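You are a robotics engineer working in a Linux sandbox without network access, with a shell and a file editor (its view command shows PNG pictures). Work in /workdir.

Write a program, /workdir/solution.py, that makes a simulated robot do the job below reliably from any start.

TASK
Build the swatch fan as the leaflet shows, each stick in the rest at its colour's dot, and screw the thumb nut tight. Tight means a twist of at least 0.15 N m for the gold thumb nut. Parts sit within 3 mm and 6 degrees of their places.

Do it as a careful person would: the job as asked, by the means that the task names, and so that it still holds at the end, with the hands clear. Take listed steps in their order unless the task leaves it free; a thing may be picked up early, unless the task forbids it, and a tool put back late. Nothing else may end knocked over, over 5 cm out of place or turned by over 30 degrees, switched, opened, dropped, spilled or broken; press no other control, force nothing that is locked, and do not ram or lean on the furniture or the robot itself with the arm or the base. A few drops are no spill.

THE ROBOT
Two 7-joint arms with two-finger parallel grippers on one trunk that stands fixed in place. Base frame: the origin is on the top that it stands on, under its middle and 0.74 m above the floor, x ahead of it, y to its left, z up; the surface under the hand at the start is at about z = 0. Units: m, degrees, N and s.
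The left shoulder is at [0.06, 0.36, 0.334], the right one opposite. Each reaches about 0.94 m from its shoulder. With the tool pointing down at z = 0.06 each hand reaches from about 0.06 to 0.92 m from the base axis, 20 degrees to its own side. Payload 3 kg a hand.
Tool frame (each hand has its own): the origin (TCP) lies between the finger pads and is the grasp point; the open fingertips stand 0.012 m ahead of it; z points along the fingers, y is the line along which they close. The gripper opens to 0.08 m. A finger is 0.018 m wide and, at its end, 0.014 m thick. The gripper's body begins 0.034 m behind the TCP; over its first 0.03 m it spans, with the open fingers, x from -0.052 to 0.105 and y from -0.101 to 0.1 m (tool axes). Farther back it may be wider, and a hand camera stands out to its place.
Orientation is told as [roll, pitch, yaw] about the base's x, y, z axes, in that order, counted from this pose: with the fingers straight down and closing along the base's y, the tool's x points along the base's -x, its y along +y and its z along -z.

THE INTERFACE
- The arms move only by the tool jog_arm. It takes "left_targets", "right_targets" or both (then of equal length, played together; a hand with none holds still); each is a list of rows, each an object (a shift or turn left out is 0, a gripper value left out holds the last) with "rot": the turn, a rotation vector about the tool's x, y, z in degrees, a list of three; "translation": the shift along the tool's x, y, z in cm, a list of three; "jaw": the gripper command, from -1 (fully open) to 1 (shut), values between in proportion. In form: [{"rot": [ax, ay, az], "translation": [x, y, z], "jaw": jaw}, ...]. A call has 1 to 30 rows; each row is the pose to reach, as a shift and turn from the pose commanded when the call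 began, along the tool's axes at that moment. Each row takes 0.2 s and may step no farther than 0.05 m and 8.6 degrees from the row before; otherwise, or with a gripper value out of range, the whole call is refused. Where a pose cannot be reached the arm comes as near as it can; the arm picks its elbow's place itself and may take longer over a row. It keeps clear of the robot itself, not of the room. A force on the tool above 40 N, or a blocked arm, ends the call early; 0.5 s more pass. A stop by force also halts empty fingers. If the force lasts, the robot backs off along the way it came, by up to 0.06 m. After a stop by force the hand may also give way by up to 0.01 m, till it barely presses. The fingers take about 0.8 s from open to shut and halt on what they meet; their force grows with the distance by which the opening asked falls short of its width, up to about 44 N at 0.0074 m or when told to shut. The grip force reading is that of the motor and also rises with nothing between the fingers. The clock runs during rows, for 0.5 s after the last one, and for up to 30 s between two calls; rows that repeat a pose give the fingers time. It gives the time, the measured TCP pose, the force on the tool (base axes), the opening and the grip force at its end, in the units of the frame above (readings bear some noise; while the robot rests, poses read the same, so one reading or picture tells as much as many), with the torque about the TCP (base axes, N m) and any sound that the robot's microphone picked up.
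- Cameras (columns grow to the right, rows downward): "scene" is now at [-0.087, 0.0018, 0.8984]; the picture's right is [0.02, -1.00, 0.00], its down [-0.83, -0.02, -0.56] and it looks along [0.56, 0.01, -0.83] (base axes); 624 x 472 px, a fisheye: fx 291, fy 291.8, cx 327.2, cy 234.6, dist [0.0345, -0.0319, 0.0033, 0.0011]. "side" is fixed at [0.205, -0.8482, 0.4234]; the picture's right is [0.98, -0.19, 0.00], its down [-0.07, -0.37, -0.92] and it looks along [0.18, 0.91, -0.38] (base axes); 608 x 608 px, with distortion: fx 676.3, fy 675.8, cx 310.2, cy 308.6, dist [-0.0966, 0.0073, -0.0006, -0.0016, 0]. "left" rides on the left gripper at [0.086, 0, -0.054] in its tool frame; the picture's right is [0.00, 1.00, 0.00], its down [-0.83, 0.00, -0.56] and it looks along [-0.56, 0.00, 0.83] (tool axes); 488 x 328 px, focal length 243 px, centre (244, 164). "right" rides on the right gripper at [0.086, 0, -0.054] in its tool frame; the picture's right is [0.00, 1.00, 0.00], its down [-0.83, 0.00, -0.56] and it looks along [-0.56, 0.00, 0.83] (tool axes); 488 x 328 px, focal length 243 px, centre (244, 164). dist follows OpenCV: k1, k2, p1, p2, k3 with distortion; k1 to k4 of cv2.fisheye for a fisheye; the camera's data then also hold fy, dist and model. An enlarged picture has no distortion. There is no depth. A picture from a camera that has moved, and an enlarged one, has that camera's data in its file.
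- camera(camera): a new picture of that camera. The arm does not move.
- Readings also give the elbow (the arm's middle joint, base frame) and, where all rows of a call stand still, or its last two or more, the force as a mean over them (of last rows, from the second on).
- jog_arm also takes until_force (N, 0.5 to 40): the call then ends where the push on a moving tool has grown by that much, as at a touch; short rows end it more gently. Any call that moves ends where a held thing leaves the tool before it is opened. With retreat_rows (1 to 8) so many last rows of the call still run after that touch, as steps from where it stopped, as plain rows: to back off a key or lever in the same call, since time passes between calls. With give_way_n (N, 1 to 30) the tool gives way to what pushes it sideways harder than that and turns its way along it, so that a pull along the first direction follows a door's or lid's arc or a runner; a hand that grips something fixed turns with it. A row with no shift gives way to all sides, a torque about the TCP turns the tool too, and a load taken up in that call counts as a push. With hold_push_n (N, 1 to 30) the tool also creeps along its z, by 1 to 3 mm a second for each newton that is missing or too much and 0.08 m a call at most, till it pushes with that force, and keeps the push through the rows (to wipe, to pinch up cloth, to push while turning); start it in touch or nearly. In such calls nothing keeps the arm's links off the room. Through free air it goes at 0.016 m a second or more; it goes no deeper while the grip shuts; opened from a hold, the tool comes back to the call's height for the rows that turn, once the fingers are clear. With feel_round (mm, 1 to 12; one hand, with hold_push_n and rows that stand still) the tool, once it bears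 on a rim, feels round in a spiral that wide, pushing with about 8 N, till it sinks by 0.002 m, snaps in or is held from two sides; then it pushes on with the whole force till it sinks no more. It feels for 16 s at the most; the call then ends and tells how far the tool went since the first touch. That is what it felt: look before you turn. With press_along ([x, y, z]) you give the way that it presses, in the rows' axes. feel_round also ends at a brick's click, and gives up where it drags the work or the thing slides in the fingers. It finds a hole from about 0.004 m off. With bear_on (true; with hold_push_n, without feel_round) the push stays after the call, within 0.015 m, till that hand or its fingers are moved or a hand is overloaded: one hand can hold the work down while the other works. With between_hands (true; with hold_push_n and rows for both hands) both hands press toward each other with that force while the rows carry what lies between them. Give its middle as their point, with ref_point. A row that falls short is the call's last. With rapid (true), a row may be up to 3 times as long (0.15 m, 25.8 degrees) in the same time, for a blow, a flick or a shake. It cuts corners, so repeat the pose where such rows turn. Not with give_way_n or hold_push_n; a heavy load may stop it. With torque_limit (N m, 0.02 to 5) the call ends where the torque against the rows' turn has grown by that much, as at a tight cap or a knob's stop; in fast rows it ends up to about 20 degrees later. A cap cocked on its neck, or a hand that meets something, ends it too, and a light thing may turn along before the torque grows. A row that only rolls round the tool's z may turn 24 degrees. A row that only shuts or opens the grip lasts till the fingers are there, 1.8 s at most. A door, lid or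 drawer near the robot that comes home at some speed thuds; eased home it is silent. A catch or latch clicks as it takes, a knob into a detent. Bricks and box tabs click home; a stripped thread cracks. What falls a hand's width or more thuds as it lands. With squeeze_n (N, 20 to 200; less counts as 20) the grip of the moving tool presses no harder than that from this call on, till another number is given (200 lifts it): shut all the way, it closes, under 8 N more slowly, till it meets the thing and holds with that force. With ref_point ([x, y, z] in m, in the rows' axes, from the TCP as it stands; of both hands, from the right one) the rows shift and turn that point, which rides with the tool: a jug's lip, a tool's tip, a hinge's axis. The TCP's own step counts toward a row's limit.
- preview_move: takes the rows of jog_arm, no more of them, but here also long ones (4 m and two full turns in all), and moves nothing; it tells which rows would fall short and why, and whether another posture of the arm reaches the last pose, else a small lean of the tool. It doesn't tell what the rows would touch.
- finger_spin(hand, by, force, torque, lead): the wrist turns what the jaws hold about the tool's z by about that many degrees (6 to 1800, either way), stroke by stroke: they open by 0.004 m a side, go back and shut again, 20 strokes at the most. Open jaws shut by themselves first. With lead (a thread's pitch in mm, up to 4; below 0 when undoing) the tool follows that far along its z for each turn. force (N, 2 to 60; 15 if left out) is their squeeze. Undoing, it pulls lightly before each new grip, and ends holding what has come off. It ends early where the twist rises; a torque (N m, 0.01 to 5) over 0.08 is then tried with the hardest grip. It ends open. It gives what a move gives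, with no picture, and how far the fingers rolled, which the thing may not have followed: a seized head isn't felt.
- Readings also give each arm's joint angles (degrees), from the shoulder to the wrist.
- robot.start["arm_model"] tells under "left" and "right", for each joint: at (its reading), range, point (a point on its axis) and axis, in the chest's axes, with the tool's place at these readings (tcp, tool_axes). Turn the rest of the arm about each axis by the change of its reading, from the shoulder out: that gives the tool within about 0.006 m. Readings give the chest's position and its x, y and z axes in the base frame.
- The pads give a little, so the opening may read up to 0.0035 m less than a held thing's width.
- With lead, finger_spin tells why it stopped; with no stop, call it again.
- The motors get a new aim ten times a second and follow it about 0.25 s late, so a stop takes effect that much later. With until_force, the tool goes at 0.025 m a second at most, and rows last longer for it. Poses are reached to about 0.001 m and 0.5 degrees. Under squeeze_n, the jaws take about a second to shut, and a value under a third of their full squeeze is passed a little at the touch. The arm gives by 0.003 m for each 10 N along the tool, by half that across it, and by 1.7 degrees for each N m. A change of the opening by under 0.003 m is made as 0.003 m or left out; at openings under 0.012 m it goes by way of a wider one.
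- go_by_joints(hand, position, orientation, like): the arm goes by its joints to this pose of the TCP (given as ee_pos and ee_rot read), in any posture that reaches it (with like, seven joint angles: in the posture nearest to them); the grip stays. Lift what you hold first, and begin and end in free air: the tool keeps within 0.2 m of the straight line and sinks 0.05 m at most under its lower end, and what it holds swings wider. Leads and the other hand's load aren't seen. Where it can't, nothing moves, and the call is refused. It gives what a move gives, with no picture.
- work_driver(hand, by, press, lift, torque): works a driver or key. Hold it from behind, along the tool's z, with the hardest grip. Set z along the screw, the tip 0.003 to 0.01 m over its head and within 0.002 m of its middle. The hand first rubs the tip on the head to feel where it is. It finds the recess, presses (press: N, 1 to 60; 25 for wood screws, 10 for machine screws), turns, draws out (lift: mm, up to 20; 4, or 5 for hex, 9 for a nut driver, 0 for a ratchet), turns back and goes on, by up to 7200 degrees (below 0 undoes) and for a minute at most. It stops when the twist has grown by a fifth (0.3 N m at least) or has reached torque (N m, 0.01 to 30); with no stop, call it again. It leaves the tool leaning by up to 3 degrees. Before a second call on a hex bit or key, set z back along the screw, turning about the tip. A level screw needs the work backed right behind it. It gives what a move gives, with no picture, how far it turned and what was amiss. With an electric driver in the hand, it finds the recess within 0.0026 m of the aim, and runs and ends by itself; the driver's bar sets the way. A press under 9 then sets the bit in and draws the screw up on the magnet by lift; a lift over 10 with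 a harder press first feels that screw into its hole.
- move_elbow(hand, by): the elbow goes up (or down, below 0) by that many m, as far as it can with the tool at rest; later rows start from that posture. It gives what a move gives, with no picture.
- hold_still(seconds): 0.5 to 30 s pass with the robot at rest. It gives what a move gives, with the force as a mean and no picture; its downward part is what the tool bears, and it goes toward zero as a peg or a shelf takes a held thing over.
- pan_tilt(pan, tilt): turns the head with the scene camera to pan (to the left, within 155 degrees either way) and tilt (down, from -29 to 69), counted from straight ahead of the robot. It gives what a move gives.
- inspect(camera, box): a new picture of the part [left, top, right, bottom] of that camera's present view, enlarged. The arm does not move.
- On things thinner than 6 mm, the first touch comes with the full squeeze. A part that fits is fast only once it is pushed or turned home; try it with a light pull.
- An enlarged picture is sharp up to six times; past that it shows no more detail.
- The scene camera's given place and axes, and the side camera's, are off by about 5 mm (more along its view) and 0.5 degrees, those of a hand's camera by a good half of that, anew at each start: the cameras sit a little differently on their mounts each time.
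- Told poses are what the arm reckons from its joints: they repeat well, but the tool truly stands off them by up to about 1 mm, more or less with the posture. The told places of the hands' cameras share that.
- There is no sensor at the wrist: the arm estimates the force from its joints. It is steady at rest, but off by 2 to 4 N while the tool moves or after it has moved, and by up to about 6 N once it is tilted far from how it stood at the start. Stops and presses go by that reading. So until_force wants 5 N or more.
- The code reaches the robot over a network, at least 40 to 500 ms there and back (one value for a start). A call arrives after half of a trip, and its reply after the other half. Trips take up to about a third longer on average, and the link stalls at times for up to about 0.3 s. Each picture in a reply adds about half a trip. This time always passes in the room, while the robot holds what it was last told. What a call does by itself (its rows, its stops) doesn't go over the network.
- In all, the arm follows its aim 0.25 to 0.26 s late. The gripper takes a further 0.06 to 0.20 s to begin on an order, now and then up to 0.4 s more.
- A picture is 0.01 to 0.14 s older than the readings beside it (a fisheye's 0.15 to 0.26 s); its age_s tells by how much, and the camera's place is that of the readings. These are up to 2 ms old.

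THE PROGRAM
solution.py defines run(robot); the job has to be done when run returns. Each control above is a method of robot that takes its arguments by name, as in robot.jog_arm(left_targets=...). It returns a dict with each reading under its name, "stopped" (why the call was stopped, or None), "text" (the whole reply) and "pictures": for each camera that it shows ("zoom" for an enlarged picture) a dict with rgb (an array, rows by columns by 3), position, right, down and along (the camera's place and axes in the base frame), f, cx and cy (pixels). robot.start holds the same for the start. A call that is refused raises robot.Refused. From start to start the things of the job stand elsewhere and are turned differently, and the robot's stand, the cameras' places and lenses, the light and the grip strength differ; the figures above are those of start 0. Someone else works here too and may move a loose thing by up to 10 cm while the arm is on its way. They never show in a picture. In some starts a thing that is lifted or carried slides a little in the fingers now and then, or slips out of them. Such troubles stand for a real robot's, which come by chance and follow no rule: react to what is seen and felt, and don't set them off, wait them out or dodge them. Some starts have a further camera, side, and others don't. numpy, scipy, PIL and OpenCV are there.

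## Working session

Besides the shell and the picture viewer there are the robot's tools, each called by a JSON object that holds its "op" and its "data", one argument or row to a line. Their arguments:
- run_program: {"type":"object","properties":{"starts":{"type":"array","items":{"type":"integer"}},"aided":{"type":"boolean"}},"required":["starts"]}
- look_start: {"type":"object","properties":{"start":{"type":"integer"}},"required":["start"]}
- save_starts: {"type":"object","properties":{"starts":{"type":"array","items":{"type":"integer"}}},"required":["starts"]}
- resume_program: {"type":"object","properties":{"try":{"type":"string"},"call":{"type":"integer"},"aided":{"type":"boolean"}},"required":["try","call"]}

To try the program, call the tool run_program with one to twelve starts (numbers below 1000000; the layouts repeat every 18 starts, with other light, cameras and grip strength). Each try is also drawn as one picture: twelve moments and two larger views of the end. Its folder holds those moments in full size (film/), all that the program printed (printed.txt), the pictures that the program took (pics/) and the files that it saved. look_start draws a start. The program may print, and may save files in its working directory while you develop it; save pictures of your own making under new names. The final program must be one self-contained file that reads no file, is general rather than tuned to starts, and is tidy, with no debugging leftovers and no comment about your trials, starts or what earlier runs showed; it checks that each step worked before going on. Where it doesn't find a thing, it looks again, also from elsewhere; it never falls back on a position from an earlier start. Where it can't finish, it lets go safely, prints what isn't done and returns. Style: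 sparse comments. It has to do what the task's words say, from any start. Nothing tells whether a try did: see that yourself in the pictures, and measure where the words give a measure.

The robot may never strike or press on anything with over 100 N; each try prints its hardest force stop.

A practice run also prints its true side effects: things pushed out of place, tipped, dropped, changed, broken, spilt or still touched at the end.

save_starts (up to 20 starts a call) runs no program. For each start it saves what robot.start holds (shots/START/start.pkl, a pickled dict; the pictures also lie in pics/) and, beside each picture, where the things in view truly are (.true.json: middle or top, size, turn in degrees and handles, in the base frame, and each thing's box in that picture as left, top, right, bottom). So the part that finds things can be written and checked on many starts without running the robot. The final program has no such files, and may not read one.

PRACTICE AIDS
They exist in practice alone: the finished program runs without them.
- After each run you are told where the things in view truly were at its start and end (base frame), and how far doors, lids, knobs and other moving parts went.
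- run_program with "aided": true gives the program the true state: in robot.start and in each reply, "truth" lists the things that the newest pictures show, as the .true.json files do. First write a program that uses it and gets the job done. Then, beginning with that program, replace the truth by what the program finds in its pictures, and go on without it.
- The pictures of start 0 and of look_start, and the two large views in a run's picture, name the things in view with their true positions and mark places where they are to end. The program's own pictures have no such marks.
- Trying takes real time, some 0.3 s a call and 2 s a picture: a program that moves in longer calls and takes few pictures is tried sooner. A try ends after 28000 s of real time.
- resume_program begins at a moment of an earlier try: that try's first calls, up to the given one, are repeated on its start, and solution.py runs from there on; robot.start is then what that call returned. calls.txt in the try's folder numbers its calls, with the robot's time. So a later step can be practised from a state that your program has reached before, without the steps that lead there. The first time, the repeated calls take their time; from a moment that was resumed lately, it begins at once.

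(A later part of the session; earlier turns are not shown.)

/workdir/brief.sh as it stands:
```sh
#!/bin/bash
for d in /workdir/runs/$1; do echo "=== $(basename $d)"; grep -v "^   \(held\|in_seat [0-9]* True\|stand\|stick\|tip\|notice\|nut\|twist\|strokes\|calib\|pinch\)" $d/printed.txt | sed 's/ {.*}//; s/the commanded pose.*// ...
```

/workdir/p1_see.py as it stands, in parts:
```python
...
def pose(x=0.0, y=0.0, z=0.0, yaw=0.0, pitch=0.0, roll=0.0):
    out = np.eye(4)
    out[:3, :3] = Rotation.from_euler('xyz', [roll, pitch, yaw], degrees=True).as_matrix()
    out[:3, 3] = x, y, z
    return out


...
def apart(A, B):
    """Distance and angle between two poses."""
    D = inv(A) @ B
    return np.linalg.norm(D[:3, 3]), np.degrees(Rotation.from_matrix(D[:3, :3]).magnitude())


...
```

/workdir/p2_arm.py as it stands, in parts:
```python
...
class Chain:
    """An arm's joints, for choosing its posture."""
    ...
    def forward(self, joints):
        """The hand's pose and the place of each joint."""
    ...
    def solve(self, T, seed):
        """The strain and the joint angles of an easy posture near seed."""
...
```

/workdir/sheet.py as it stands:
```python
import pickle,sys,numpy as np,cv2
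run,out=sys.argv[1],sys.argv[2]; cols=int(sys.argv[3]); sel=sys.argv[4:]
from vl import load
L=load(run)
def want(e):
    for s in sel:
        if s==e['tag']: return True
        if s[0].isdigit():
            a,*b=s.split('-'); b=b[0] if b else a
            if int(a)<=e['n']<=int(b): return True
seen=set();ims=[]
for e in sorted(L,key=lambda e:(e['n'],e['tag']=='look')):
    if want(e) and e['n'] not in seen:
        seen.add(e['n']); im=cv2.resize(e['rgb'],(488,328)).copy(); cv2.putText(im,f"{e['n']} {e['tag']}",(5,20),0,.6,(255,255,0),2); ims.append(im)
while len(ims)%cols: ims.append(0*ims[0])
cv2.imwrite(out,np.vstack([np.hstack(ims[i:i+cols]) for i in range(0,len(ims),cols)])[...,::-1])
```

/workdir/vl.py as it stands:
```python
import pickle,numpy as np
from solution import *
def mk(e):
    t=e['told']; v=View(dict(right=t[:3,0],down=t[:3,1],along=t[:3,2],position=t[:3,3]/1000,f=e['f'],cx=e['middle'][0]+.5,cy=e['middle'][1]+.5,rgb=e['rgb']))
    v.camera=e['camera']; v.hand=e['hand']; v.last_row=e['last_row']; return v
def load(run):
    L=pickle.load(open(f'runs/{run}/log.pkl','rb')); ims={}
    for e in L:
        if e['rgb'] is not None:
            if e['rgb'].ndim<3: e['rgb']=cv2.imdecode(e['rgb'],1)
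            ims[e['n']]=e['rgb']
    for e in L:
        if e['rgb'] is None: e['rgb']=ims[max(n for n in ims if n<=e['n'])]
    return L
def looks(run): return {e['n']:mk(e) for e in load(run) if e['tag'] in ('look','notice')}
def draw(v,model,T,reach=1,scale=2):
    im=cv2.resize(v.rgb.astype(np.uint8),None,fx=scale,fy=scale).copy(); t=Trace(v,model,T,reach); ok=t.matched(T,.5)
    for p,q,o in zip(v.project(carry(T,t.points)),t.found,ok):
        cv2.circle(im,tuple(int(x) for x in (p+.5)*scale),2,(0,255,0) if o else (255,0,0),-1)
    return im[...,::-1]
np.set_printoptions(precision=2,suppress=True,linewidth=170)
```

```bash
cd /workdir; ./brief.sh '023_start[127]*' 170 | grep -v "REFUSED\|POSTURE" | cut -c1-250; ./brief.sh '023_start35' 170 | grep -v "REFUSED\|POSTURE"| cut -c1-250; grep -A22 "CHOOSE yellow" runs/023_start34/printed.txt | cut -c1-200 | head -30
```

```text
=== 023_start19
[purple right 0] 
   offset right [0.08 0.11 0.  ] [-85.67  -0.11  53.6 ]
   centred 49 True
[blue right 22] 
   centred 82 True
[teal right 30] 
   centred 113 True
[green right 0] 
   centred 148 True
[yellow right 0] 
  # 170 go_by_joints right 255.7 [0.2998, 0.1967, 0.1171] [0.0, 0.0, 16.2] [66.7, 27.2, 0.0, 115.0, 0.0, 37.8, 50.5] F [1.4, -0.3, -0.8] 0.0 19.6 stopped (right hand): th
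     TEXT heard: thud | stopped (right hand): the held thing left the tool; 
yellow stick: the right arm did not get to its goal
[yellow right 12] 
  # 190 jog_arm right 289.3 [0.3004, 0.1902, 0.0138] [0.1, 11.8, 7.1]  F [1.2, 0.4, 1.1] 0.0201 0.1 stopped in row 12 (right hand): the force on the tool changed by as mu
   centred 203 True
[orange left 0] 
   offset left [-0.48  0.68  0.  ] [-86.24   0.02  53.7 ]
   centred 248 True
[red right 0] 
   centred 288 True
[nut left 0] 
   centred 328 True
[strokes left ] 
  # 373 jog_arm left 595.4 [0.2501, 0.0252, 0.0623] [0.0, -0.1, -103.8]  F [-1.9, 0.3, -1.6] 0.0241 26.9 stopped in row 13 (left hand): the torque grew by the amount aske
  # 409 jog_arm left 681.5 [0.2491, 0.0251, 0.0599] [-0.1, -0.1, -86.5]  F [-2.0, 1.2, 2.6] 0.0238 26.4 stopped in row 10 (left hand): the torque grew by the amount asked
The fan is built and the nut is tight.
END t 753.0 calls 455
   pinch 34 10.200000000000001 26.9
0.01 0.01 0.01 -0.02 -0.02 -0.01 0.02 0.02 0.08 0.01 0.04 0.01 0.03 -0.02 0.03 0.21 0.07 -0.1 0.14 0.05 0.21 
=== 023_start20
[purple right 0] 
   offset right [0.04 0.2  0.  ] [-86.36   0.09  53.55]
   centred 44 True
[blue left 0] 
   offset left [0.58 0.04 0.  ] [-86.35   0.19  53.55]
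   centred 91 True
[teal left 0] 
   centred 129 True
[green left 30] 
   centred 163 True
[yellow left 12] 
   centred 193 True
[orange left 0] 
   centred 229 True
[red right 0] 
   centred 265 True
[nut left 180] 
   centred 311 True
  # 312 jog_arm left 504.4 [0.2558, -0.0003, 0.0655] [0.2, 0.2, -0.1]  F [-0.4, -0.4, 1.9] 0.0243 23.6 stopped in row 17 (left hand): the force on the tool changed by as 
[strokes left ] 
  # 386 jog_arm left 690.5 [0.2559, -0.0005, 0.0599] [-0.1, 0.0, 150.1]  F [-0.1, -1.8, 0.5] 0.0238 23.5 stopped in row 25 (left hand): the torque grew by the amount aske
The fan is built and the nut is tight.
END t 757.1 calls 427
   pinch 33 10.3 23.8
0.01 -0.02 -0.03 0.0 -0.01 -0.02 -0.02 -0.01 -0.03 -0.02 0.01 -0.02 -0.17 0.22 0.17 0.04 0.09 -0.04 0.3 
=== 023_start26
[purple right 0] 
   offset right [0.   0.16 0.  ] [-85.96   0.    53.45]
   centred 45 True
[blue right 22] 
   centred 81 True
[teal left 0] 
   offset left [-0.26  1.07  0.  ] [-86.34   0.25  53.3 ]
   centred 125 True
[green left 30] 
   centred 161 True
[yellow right 0] 
   centred 199 True
[orange left 0] 
   centred 233 True
[red left 30] 
   centred 266 True
[nut left 180] 
   centred 302 True
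  # 303 jog_arm left 438.5 [0.2661, 0.0617, 0.0648] [-0.1, 0.1, -30.2]  F [-1.9, 2.4, -0.5] 0.0234 40.8 stopped in row 16 (left hand): the force on the tool changed by as
[strokes left ] 
The fan is built and the nut is tight.
END t 687.8 calls 427
   pinch 34 10.1 41.2
-0.16 0.0 0.0 -0.03 -0.03 0.02 -0.01 0.14 -0.13 0.02 -0.01 0.08 -0.02 -0.03 -0.01 0.07 0.06 0.23 0.09 0.02 0.32 
=== 023_start27
[purple right 0] 
   offset right [-0.14 -0.18  0.  ] [-86.21  -0.07  53.8 ]
   centred 44 True
[blue right 30] 
   centred 74 True
[teal right 30] 
   centred 109 True
[green right 0] 
   centred 146 True
[yellow right 0] 
   centred 176 True
[orange left 0] 
   offset left [-0.91  0.2   0.  ] [-86.45   0.11  53.75]
   centred 223 True
[red right 0] 
   centred 259 True
[nut left 180] 
nut: the nut is not where it was
[nut left 225] 
  # SHORT 310 left [ 164.75 -217.77  114.9  -103.86    9.52    2.35] [ 189.11 -264.2   115.   -119.4     5.3     0.5 ] [ 30.9  53.2  58.  100.5 -54.5  63.4  -9.1]
   centred 319 True
[strokes left ] 
  # 394 jog_arm left 618.6 [0.2136, -0.0124, 0.0595] [-0.1, -0.2, 177.9]  F [-0.1, 1.2, 1.5] 0.0236 30.2 stopped in row 22 (left hand): the torque grew by the amount aske
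The fan is built and the nut is tight.
END t 670.4 calls 430
   pinch 33 10.200000000000001 30.6
-0.01 0.0 -0.01 0.02 -0.02 0.01 -0.02 0.01 -0.02 0.01 -0.02 -0.01 0.06 0.13 0.36 0.05 0.14 0.28 
=== 023_start28
[purple right 0] 
   offset right [0.06 0.16 0.  ] [-85.94  -0.07  53.3 ]
   centred 48 True
[blue left 0] 
   offset left [0.92 0.3  0.  ] [-86.06   0.32  53.3 ]
   centred 96 True
[teal left 0] 
   centred 128 True
[green right 12] 
   centred 165 True
[yellow right 0] 
   centred 196 True
[orange right 30] 
   centred 225 True
[red right 0] 
   centred 257 True
[nut left 180] 
  # 280 jog_arm left 516.8 [0.2289, -0.321, 0.0292] [-0.2, 0.2, 178.4]  F [-0.9, 0.5, 1.8] 0.0361 0.4 stopped in row 13 (left hand): the force on the tool changed by as m
nut: the fingers did not get round the nut
[nut left 180] 
  # SHORT 299 left [ 155.31 -223.79  114.8  -137.98    9.94   -4.88] [ 186.88 -263.6   114.4  -156.3     5.2    -3.6 ] [ 27.1  60.3  65.5  99.  -62.3  70.6 -42.8]
   centred 311 True
[strokes left ] 
The fan is built and the nut is tight.
END t 812.9 calls 406
   pinch 34 10.1 36.3
-0.01 0.01 0.0 0.0 -0.03 0.0 0.0 -0.06 0.02 -0.21 -0.01 0.02 0.28 0.07 0.29 
=== 023_start7
[purple left 22] 
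   offset left [0.67 0.69 0.  ] [-86.11  -0.12  53.8 ]
   centred 47 True
[blue left 0] 
   centred 82 True
[teal left 0] 
   centred 114 True
[green left 30] 
   centred 145 True
  # 148 jog_arm left 238.0 [0.2571, 0.0984, 0.0459] [0.1, 31.1, -165.7]  F [1.0, 0.7, -0.2] 0.0101 23.7 stopped in row 14 (left hand): the force on the tool changed by as
[yellow right 0] 
   offset right [-0.   0.4  0. ] [-85.93   0.11  53.9 ]
   centred 205 True
[orange right 0] 
   centred 238 True
[red right 0] 
   centred 270 True
[nut left 0] 
   centred 309 True
  # 310 jog_arm left 502.0 [0.3248, 0.1157, 0.0652] [0.0, 0.0, -0.3]  F [2.0, 1.4, 0.9] 0.0243 23.9 stopped in row 16 (left hand): the force on the tool changed by as muc
[strokes left ] 
The fan is built and the nut is tight.
END t 1042.2 calls 596
   pinch 33 10.3 23.5
-0.01 0.03 0.0 -0.02 0.04 0.03 -0.02 0.04 0.0 0.01 0.01 0.03 0.11 0.07 0.12 0.13 -0.1 0.14 -0.06 0.15 0.02 0.09 0.11 -0.02 0.16 0.05 0.17 0.07 0.07 0.1 -0.08 0.19 0.07 0.15 -0.02 0.12 0.07 0.02 0.11 -0.07 0.1 0.1 0.09 0.07 0.04 0.13 0.06 0.12 0.01 0.
=== 023_start35
[purple right 0] 
   offset right [-0.   0.1  0. ] [-86.11   0.11  53.5 ]
   centred 49 True
[blue left 0] 
   offset left [0.7  0.64 0.  ] [-86.25  -0.2   53.4 ]
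   centred 95 True
[teal left 0] 
   centred 129 True
[green left 22] 
   centred 159 True
[yellow left 22] 
   centred 201 True
[orange left 0] 
   centred 236 True
[red right 0] 
   centred 284 True
[nut left 180] 
   centred 326 True
  # 327 jog_arm left 558.5 [0.2058, 0.0549, 0.0658] [-0.1, -0.1, -60.2]  F [-0.5, -0.3, 1.0] 0.0244 20.7 stopped in row 16 (left hand): the force on the tool changed by a
[strokes right ] 
nut: the nut is not seen on the post
[strokes right ] 
  # 362 jog_arm right 647.1 [0.2064, 0.0536, 0.0652] [0.1, 0.1, 148.6]  F [0.6, 0.7, 0.4] 0.0244 21.6 stopped in row 11 (right hand): the torque grew by the amount asked;
  # 368 jog_arm right 657.8 [0.2066, 0.0539, 0.0656] [0.2, -0.1, 174.3]  F [1.7, 0.4, 0.1] 0.0237 21.2 stopped in row 8 (right hand): the torque grew by the amount asked;
  # 428 jog_arm right 807.0 [0.2065, 0.0528, 0.0599] [0.1, 0.1, 148.3]  F [1.5, 1.8, 0.4] 0.0239 20.9 stopped in row 11 (right hand): the torque grew by the amount asked;
nut: the nut is not seen on the post
[strokes left ] 
  # 449 jog_arm left 856.1 [0.2065, 0.0538, 0.0612] [0.1, -0.1, -31.4]  F [-0.5, -0.1, 0.3] 0.0237 20.6 stopped in row 3 (left hand): the torque grew by the amount asked;
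The fan is built and the nut is tight.
END t 942.9 calls 500
   pinch 35 10.3 20.8
-0.03 0.02 0.0 0.04 0.0 0.0 0.02 0.01 -0.03 0.02 -0.04 0.0 -0.04 -0.02 -0.02 0.02 0.04 -0.02 0.23 0.01 -0.06 0.09 0.02 0.09 0.08 0.18 
CHOOSE yellow left 0 {'l0': 0.6, 'l12': 0.7, 'l22': 1.2, 'l30': 1.5, 'r0': 3.0, 'r12': 12.3}
   stick 176 [288.6  151.33  21.91   8.68   1.95]
   stick 178 [288.55 151.42  20.48   8.76   0.66]
   stick 180 [288.56 151.23  19.75   8.73   0.08]
   pinch 182 10.200000000000001 35.8
   held 183 [70.14  0.22  5.27 -0.05 -0.02] eye [ 28.08 161.06  59.42]
  # 185 go_by_joints left 304.7 [0.3504, 0.1291, 0.1158] [0.3, -0.2, -10.2] [44.4, -2.2, -6.1, 161.5, -1.7, 20.6, 29.7] F [-0.2, -1.6, -0.6] 0.0 28.2 stopped (left hand): the held thing left the tool;
     TEXT heard: thud | stopped (left hand): the held thing left the tool; the commanded pose is now the measured one
yellow stick: the left arm did not get to its goal
   notice 192 {'purple': [259, -11, -30], 'stand': [260, -10, -105], 'red': [275, 237, 9], 'green': [260, -10, -105], 'orange': [255, -245, -7], 'teal': [260, -10, -79], 'blue': [260, -10, -55], 'nut'
   notice 193 {'purple': [259, -11, -30], 'stand': [260, -10, -105], 'red': [275, 237, 9], 'green': [260, -10, -105], 'orange': [255, -245, -7], 'teal': [260, -10, -79], 'blue': [260, -10, -55], 'nut'
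   notice 194 {'purple': [259, -11, -30], 'stand': [260, -10, -105], 'red': [275, 237, 9], 'green': [260, -10, -105], 'orange': [255, -245, -7], 'teal': [260, -10, -79], 'blue': [260, -10, -55], 'nut'
   notice 195 {'purple': [259, -11, -30], 'stand': [260, -10, -105], 'red': [275, 237, 9], 'green': [260, -10, -105], 'orange': [255, -245, -7], 'teal': [260, -10, -79], 'blue': [260, -10, -55], 'nut'
   notice 199 {'purple': [259, -11, -30], 'stand': [260, -10, -105], 'red': [275, 237, 9], 'green': [260, -10, -105], 'orange': [255, -245, -7], 'teal': [260, -10, -79], 'blue': [260, -10, -55], 'nut'
   notice 207 {'purple': [259, -11, -30], 'stand': [260, -10, -105], 'red': [275, 237, 9], 'green': [260, -10, -105], 'orange': [255, -245, -7], 'teal': [260, -10, -79], 'blue': [260, -10, -55], 'nut'
   notice 211 {'purple': [259, -11, -30], 'stand': [260, -10, -105], 'red': [275, 237, 9], 'green': [260, -10, -105], 'orange': [255, -245, -7], 'teal': [260, -10, -79], 'blue': [260, -10, -55], 'nut'
  # 213 go_by_joints REFUSED it found no way there; nothing moved
  # SHORT 214 right [340.   237.71 306.37   0.69  -0.45  -0.28] [340.03 297.75 279.6    0.5   -0.    -0.1 ] [65.  32.8  2.5 79.4 -1.6 67.9 67.3]
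   notice 223 {'purple': [259, -11, -30], 'stand': [260, -10, -105], 'red': [275, 237, 9], 'green': [260, -10, -105], 'orange': [255, -245, -7], 'teal': [260, -10, -79], 'blue': [260, -10, -55], 'nut'
   notice 227 {'purple': [259, -11, -30], 'stand': [260, -10, -105], 'red': [275, 237, 9], 'green': [260, -10, -105], 'orange': [255, -245, -7], 'teal': [260, -10, -79], 'blue': [260, -10, -55], 'nut'
   notice 232 {'purple': [259, -11, -30], 'stand': [260, -10, -105], 'red': [275, 237, 9], 'green': [260, -10, -105], 'orange': [255, -245, -7], 'teal': [260, -10, -79], 'blue': [260, -10, -55], 'nut'
   notice 241 {'purple': [259, -11, -30], 'stand': [260, -10, -105], 'red': [275, 237, 9], 'green': [260, -10, -105], 'orange': [255, -245, -7], 'teal': [260, -10, -79], 'blue': [260, -10, -55], 'nut'
   notice 245 {'purple': [259, -11, -30], 'stand': [260, -10, -105], 'red': [275, 237, 9], 'green': [260, -10, -105], 'orange': [255, -245, -7], 'teal': [260, -10, -79], 'blue': [260, -10, -55], 'nut'
```

View /workdir/runs/023_start34/film.png

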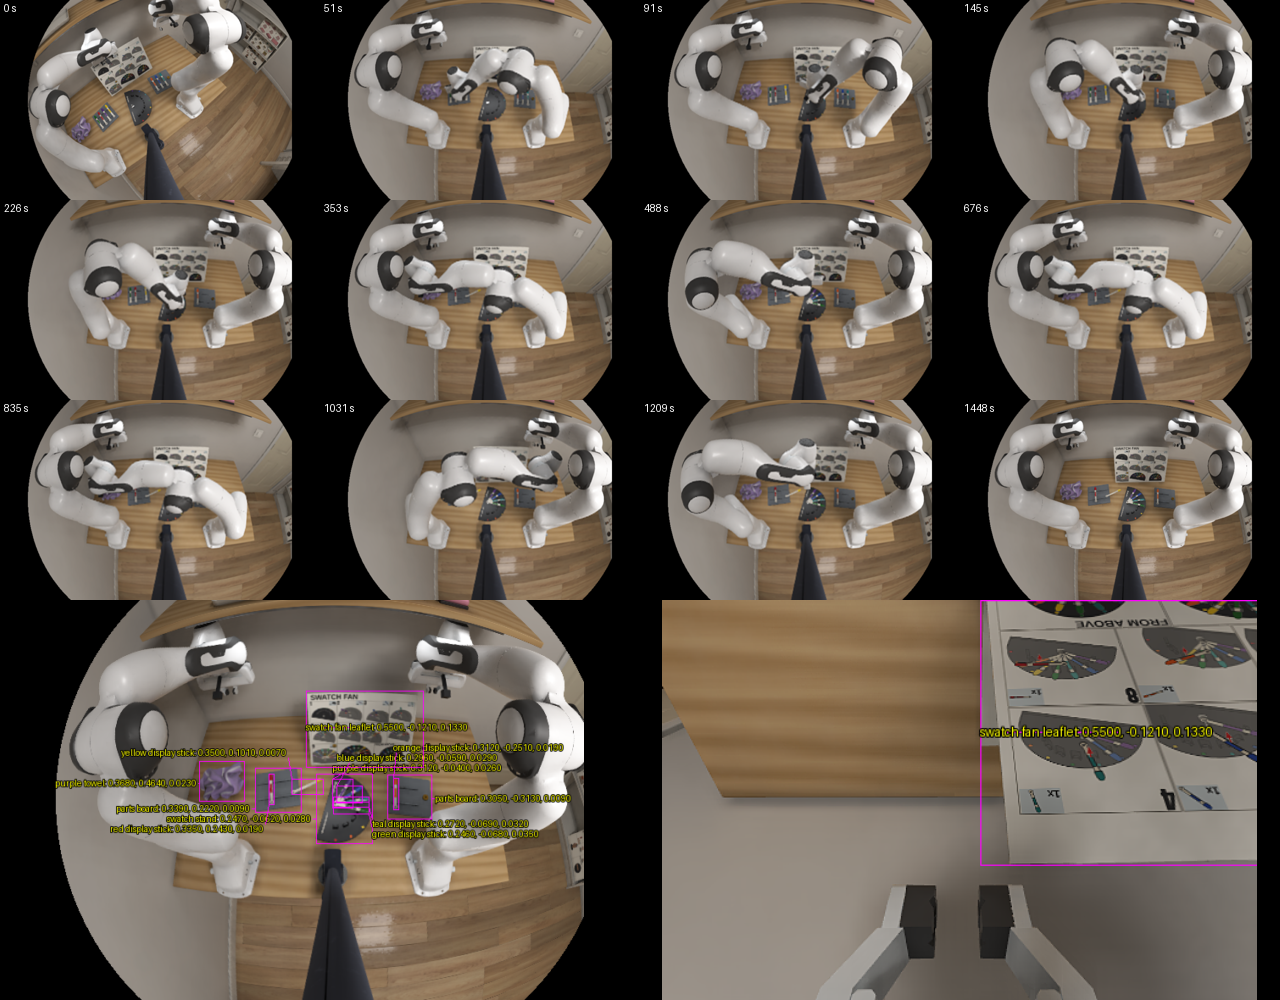

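```bash
cd /workdir && python3 sheet.py 023_start34 a.png 3 192 199 207 211 232 241 && python3 sheet.py 023_start19 b.png 3 176-192 && python3 -c "
import cv2,numpy as np
a,b=cv2.imread('a.png'),cv2.imread('b.png'); cv2.imwrite('a.png',np.vstack([a,b[:656]]))"
```

```text
(no output)
```

View /workdir/a.png

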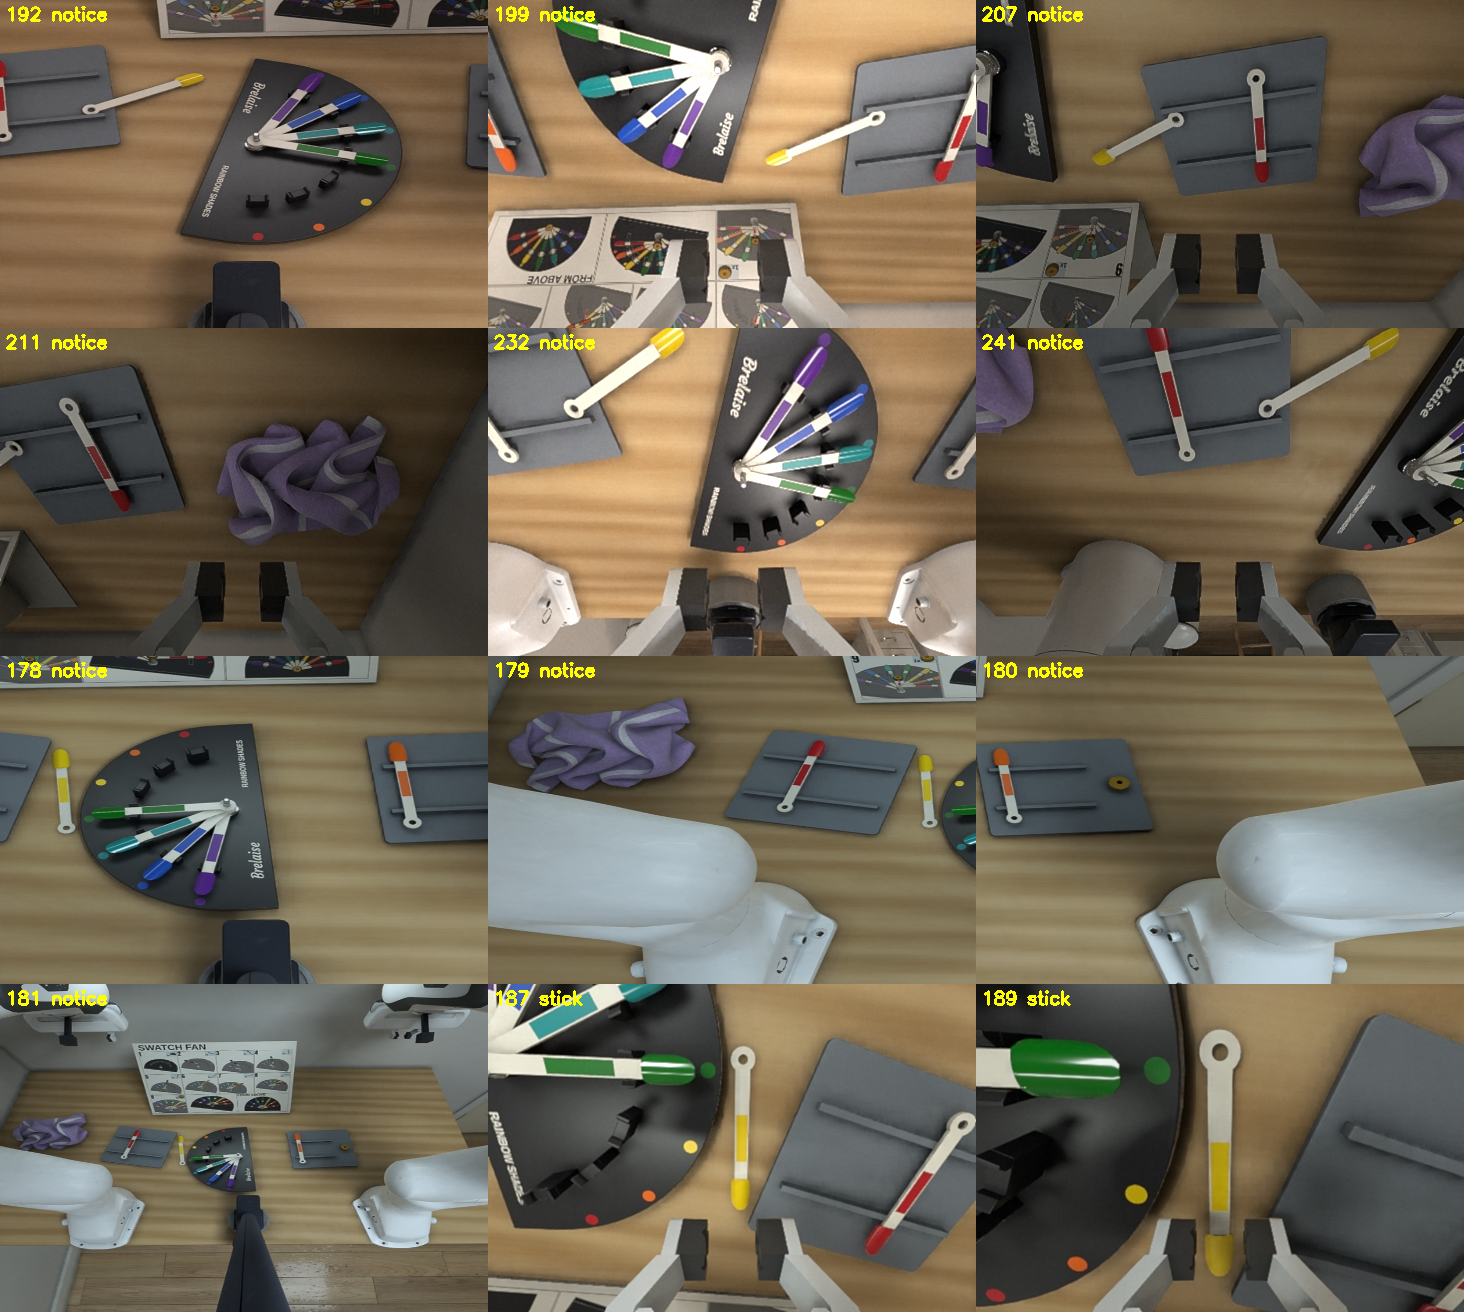

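```bash
cd /workdir
cat lay.py | head -30; cat > an16.py <<'E'
from vl import *
import pickle,itertools
st=pickle.load(open('shots/0/start.pkl','rb')); c=Chain(st,'left',1)
rng=np.random.default_rng(0)
for x,z,lean in itertools.product((300,340,380),(190,260),(0,22)):
    T=pose(x,4,z,0,0,-90)@pose(pitch=lean)
    res=[]
    for k in range(25):
        s,q=c.solve(T,[rng.uniform(-40,90),rng.uniform(-60,60),rng.uniform(-90,90),140,rng.uniform(-120,120),rng.uniform(20,150),rng.uniform(-160,90)]); res.append((s,q))
    s,q=min(res,key=lambda r:r[0]); H,pl=c.forward(q)
    print(x,z,lean,'zaxis',T[:3,2].round(1),round(s,1),q.round(),'elbow',pl[3].round(),'wrist',pl[4].round(),'err',np.round(apart(H,T),1))
E
python3 an16.py
```

```text
import json,glob,pickle,numpy as np
from solution import *
np.set_printoptions(precision=2,suppress=True,linewidth=200)
def layout(s):
    f=sorted(glob.glob(f'shots/{s}/pics/*.true.json')); out={}
    for g in f:
        T=json.load(open(g)); T=T if isinstance(T,list) else T.get('things',T)
        for t in T:
            n=t['name']; c=np.array(t['centre'])*1000
            if n=='swatch stand': out['stand']=pose(c[0],c[1],0,t['yaw']+90)@pose(-52.7)
            elif 'stick' in n: out[n.split()[0]]=pose(c[0],c[1],20,t['yaw']+90)@pose(-59.5)
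            elif 'nut' in n: out['nut']=pose(c[0],c[1],22)
            elif 'leaflet' in n: out['leaflet']=pose(c[0],c[1],0,t['yaw']+90)
    return out
def chains(s):
    st=pickle.load(open(f'shots/{s}/start.pkl','rb')); return Chain(st,'left',1),Chain(st,'right',-1)
300 190 0 zaxis [0. 1. 0.] 6.2 [ 30.   7.   3. 163. 123.  84. -81.] elbow [160. 297. 639.] wrist [287. 211. 277.] err [0.1 0. ]
300 190 22 zaxis [0.4 0.9 0. ] 3.6 [ 24.  13.   3. 151.  95.  88. -75.] elbow [197. 293. 623.] wrist [356. 205. 275.] err [0. 0.]
300 260 0 zaxis [0. 1. 0.] 7.6 [ 42. -10.  -7. 166. 122.  75. -71.] elbow [ 85. 351. 660.] wrist [271. 211. 343.] err [0.2 0. ]
300 260 22 zaxis [0.4 0.9 0. ] 3.6 [ 28.  -0.  -0. 155.  95.  87. -65.] elbow [131. 322. 651.] wrist [343. 210. 339.] err [0. 0.]
340 190 0 zaxis [0. 1. 0.] 5.6 [ 26.  10.   3. 157. 119.  83. -79.] elbow [179. 296. 632.] wrist [323. 211. 276.] err [0. 0.]
340 190 22 zaxis [0.4 0.9 0. ] 3.4 [ 20.  17.   4. 145.  92.  88. -72.] elbow [216. 295. 613.] wrist [392. 206. 274.] err [0. 0.]
340 260 0 zaxis [0. 1. 0.] 5.6 [ 32.  -5.  -1. 161. 119.  77. -69.] elbow [106. 333. 656.] wrist [308. 211. 342.] err [0. 0.]
340 260 22 zaxis [0.4 0.9 0. ] 3.4 [ 24.   4.   1. 149.  93.  89. -63.] elbow [156. 316. 643.] wrist [381. 211. 338.] err [0. 0.]
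380 190 0 zaxis [0. 1. 0.] 5.3 [ 22.  13.   4. 151. 115.  82. -76.] elbow [198. 297. 623.] wrist [359. 211. 275.] err [0. 0.]
380 190 22 zaxis [0.4 0.9 0. ] 3.2 [ 17.  20.   6. 139.  89.  88. -69.] elbow [236. 298. 602.] wrist [429. 208. 272.] err [0. 0.]
380 260 0 zaxis [0. 1. 0.] 5.3 [ 28.  -0.  -0. 155. 115.  78. -67.] elbow [131. 323. 651.] wrist [345. 211. 341.] err [0. 0.]
380 260 22 zaxis [0.4 0.9 0. ] 3.3 [ 20.   9.   2. 142.  90.  89. -61.] elbow [181. 312. 634.] wrist [418. 212. 337.] err [0. 0.]
```

```bash
cd /workdir && ls && wc -l p1_see.py p2_arm.py p3_job.py dev.py && cat build.sh brief.sh
```

```text
a.png
an1.py
an10.py
an11.py
an12.py
an13.py
an14.py
an15.py
an16.py
an2.py
an3.py
an4.py
an5.py
an6.py
an7.py
an8.py
an9.py
b.png
ba.pkl
ba2.pkl
brief.sh
build.sh
dev.py
errs.py
exp1.py
kin.py
kin_core.py
lay.py
lib0.py
m0.png
m1.png
m2.png
mont.py
p1_see.py
p1_v21.bak
p2_arm.py
p2_v21.bak
p3_job.py
p3_proto.py
p3_v21.bak
pics
runs
sheet.py
shots
solution.py
start0
t1.py
t2.py
vl.py
  405 p1_see.py
  182 p2_arm.py
  518 p3_job.py
   63 dev.py
 1168 total
#!/bin/bash
cd /workdir; cat p1_see.py p2_arm.py p3_job.py > solution.py
[ "$1" = dev ] && cat dev.py >> solution.py
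python3 -c "import solution"
#!/bin/bash
for d in /workdir/runs/$1; do echo "=== $(basename $d)"; grep -v "^   \(held\|in_seat [0-9]* True\|stand\|stick\|tip\|notice\|nut\|twist\|strokes\|calib\|pinch\)" $d/printed.txt | sed 's/ {.*}//; s/the commanded pose.*//' | cut -c1-${2:-230} | awk '/^CHOOSE/{printf "[%s %s %s] ",$2,$3,$4; c=1; next}{if(c)print ""; c=0; print}'; grep "^   pinch" $d/printed.txt | head -1; grep "^   twist" $d/printed.txt | awk '{printf "%s ",$3}'; echo; done
```

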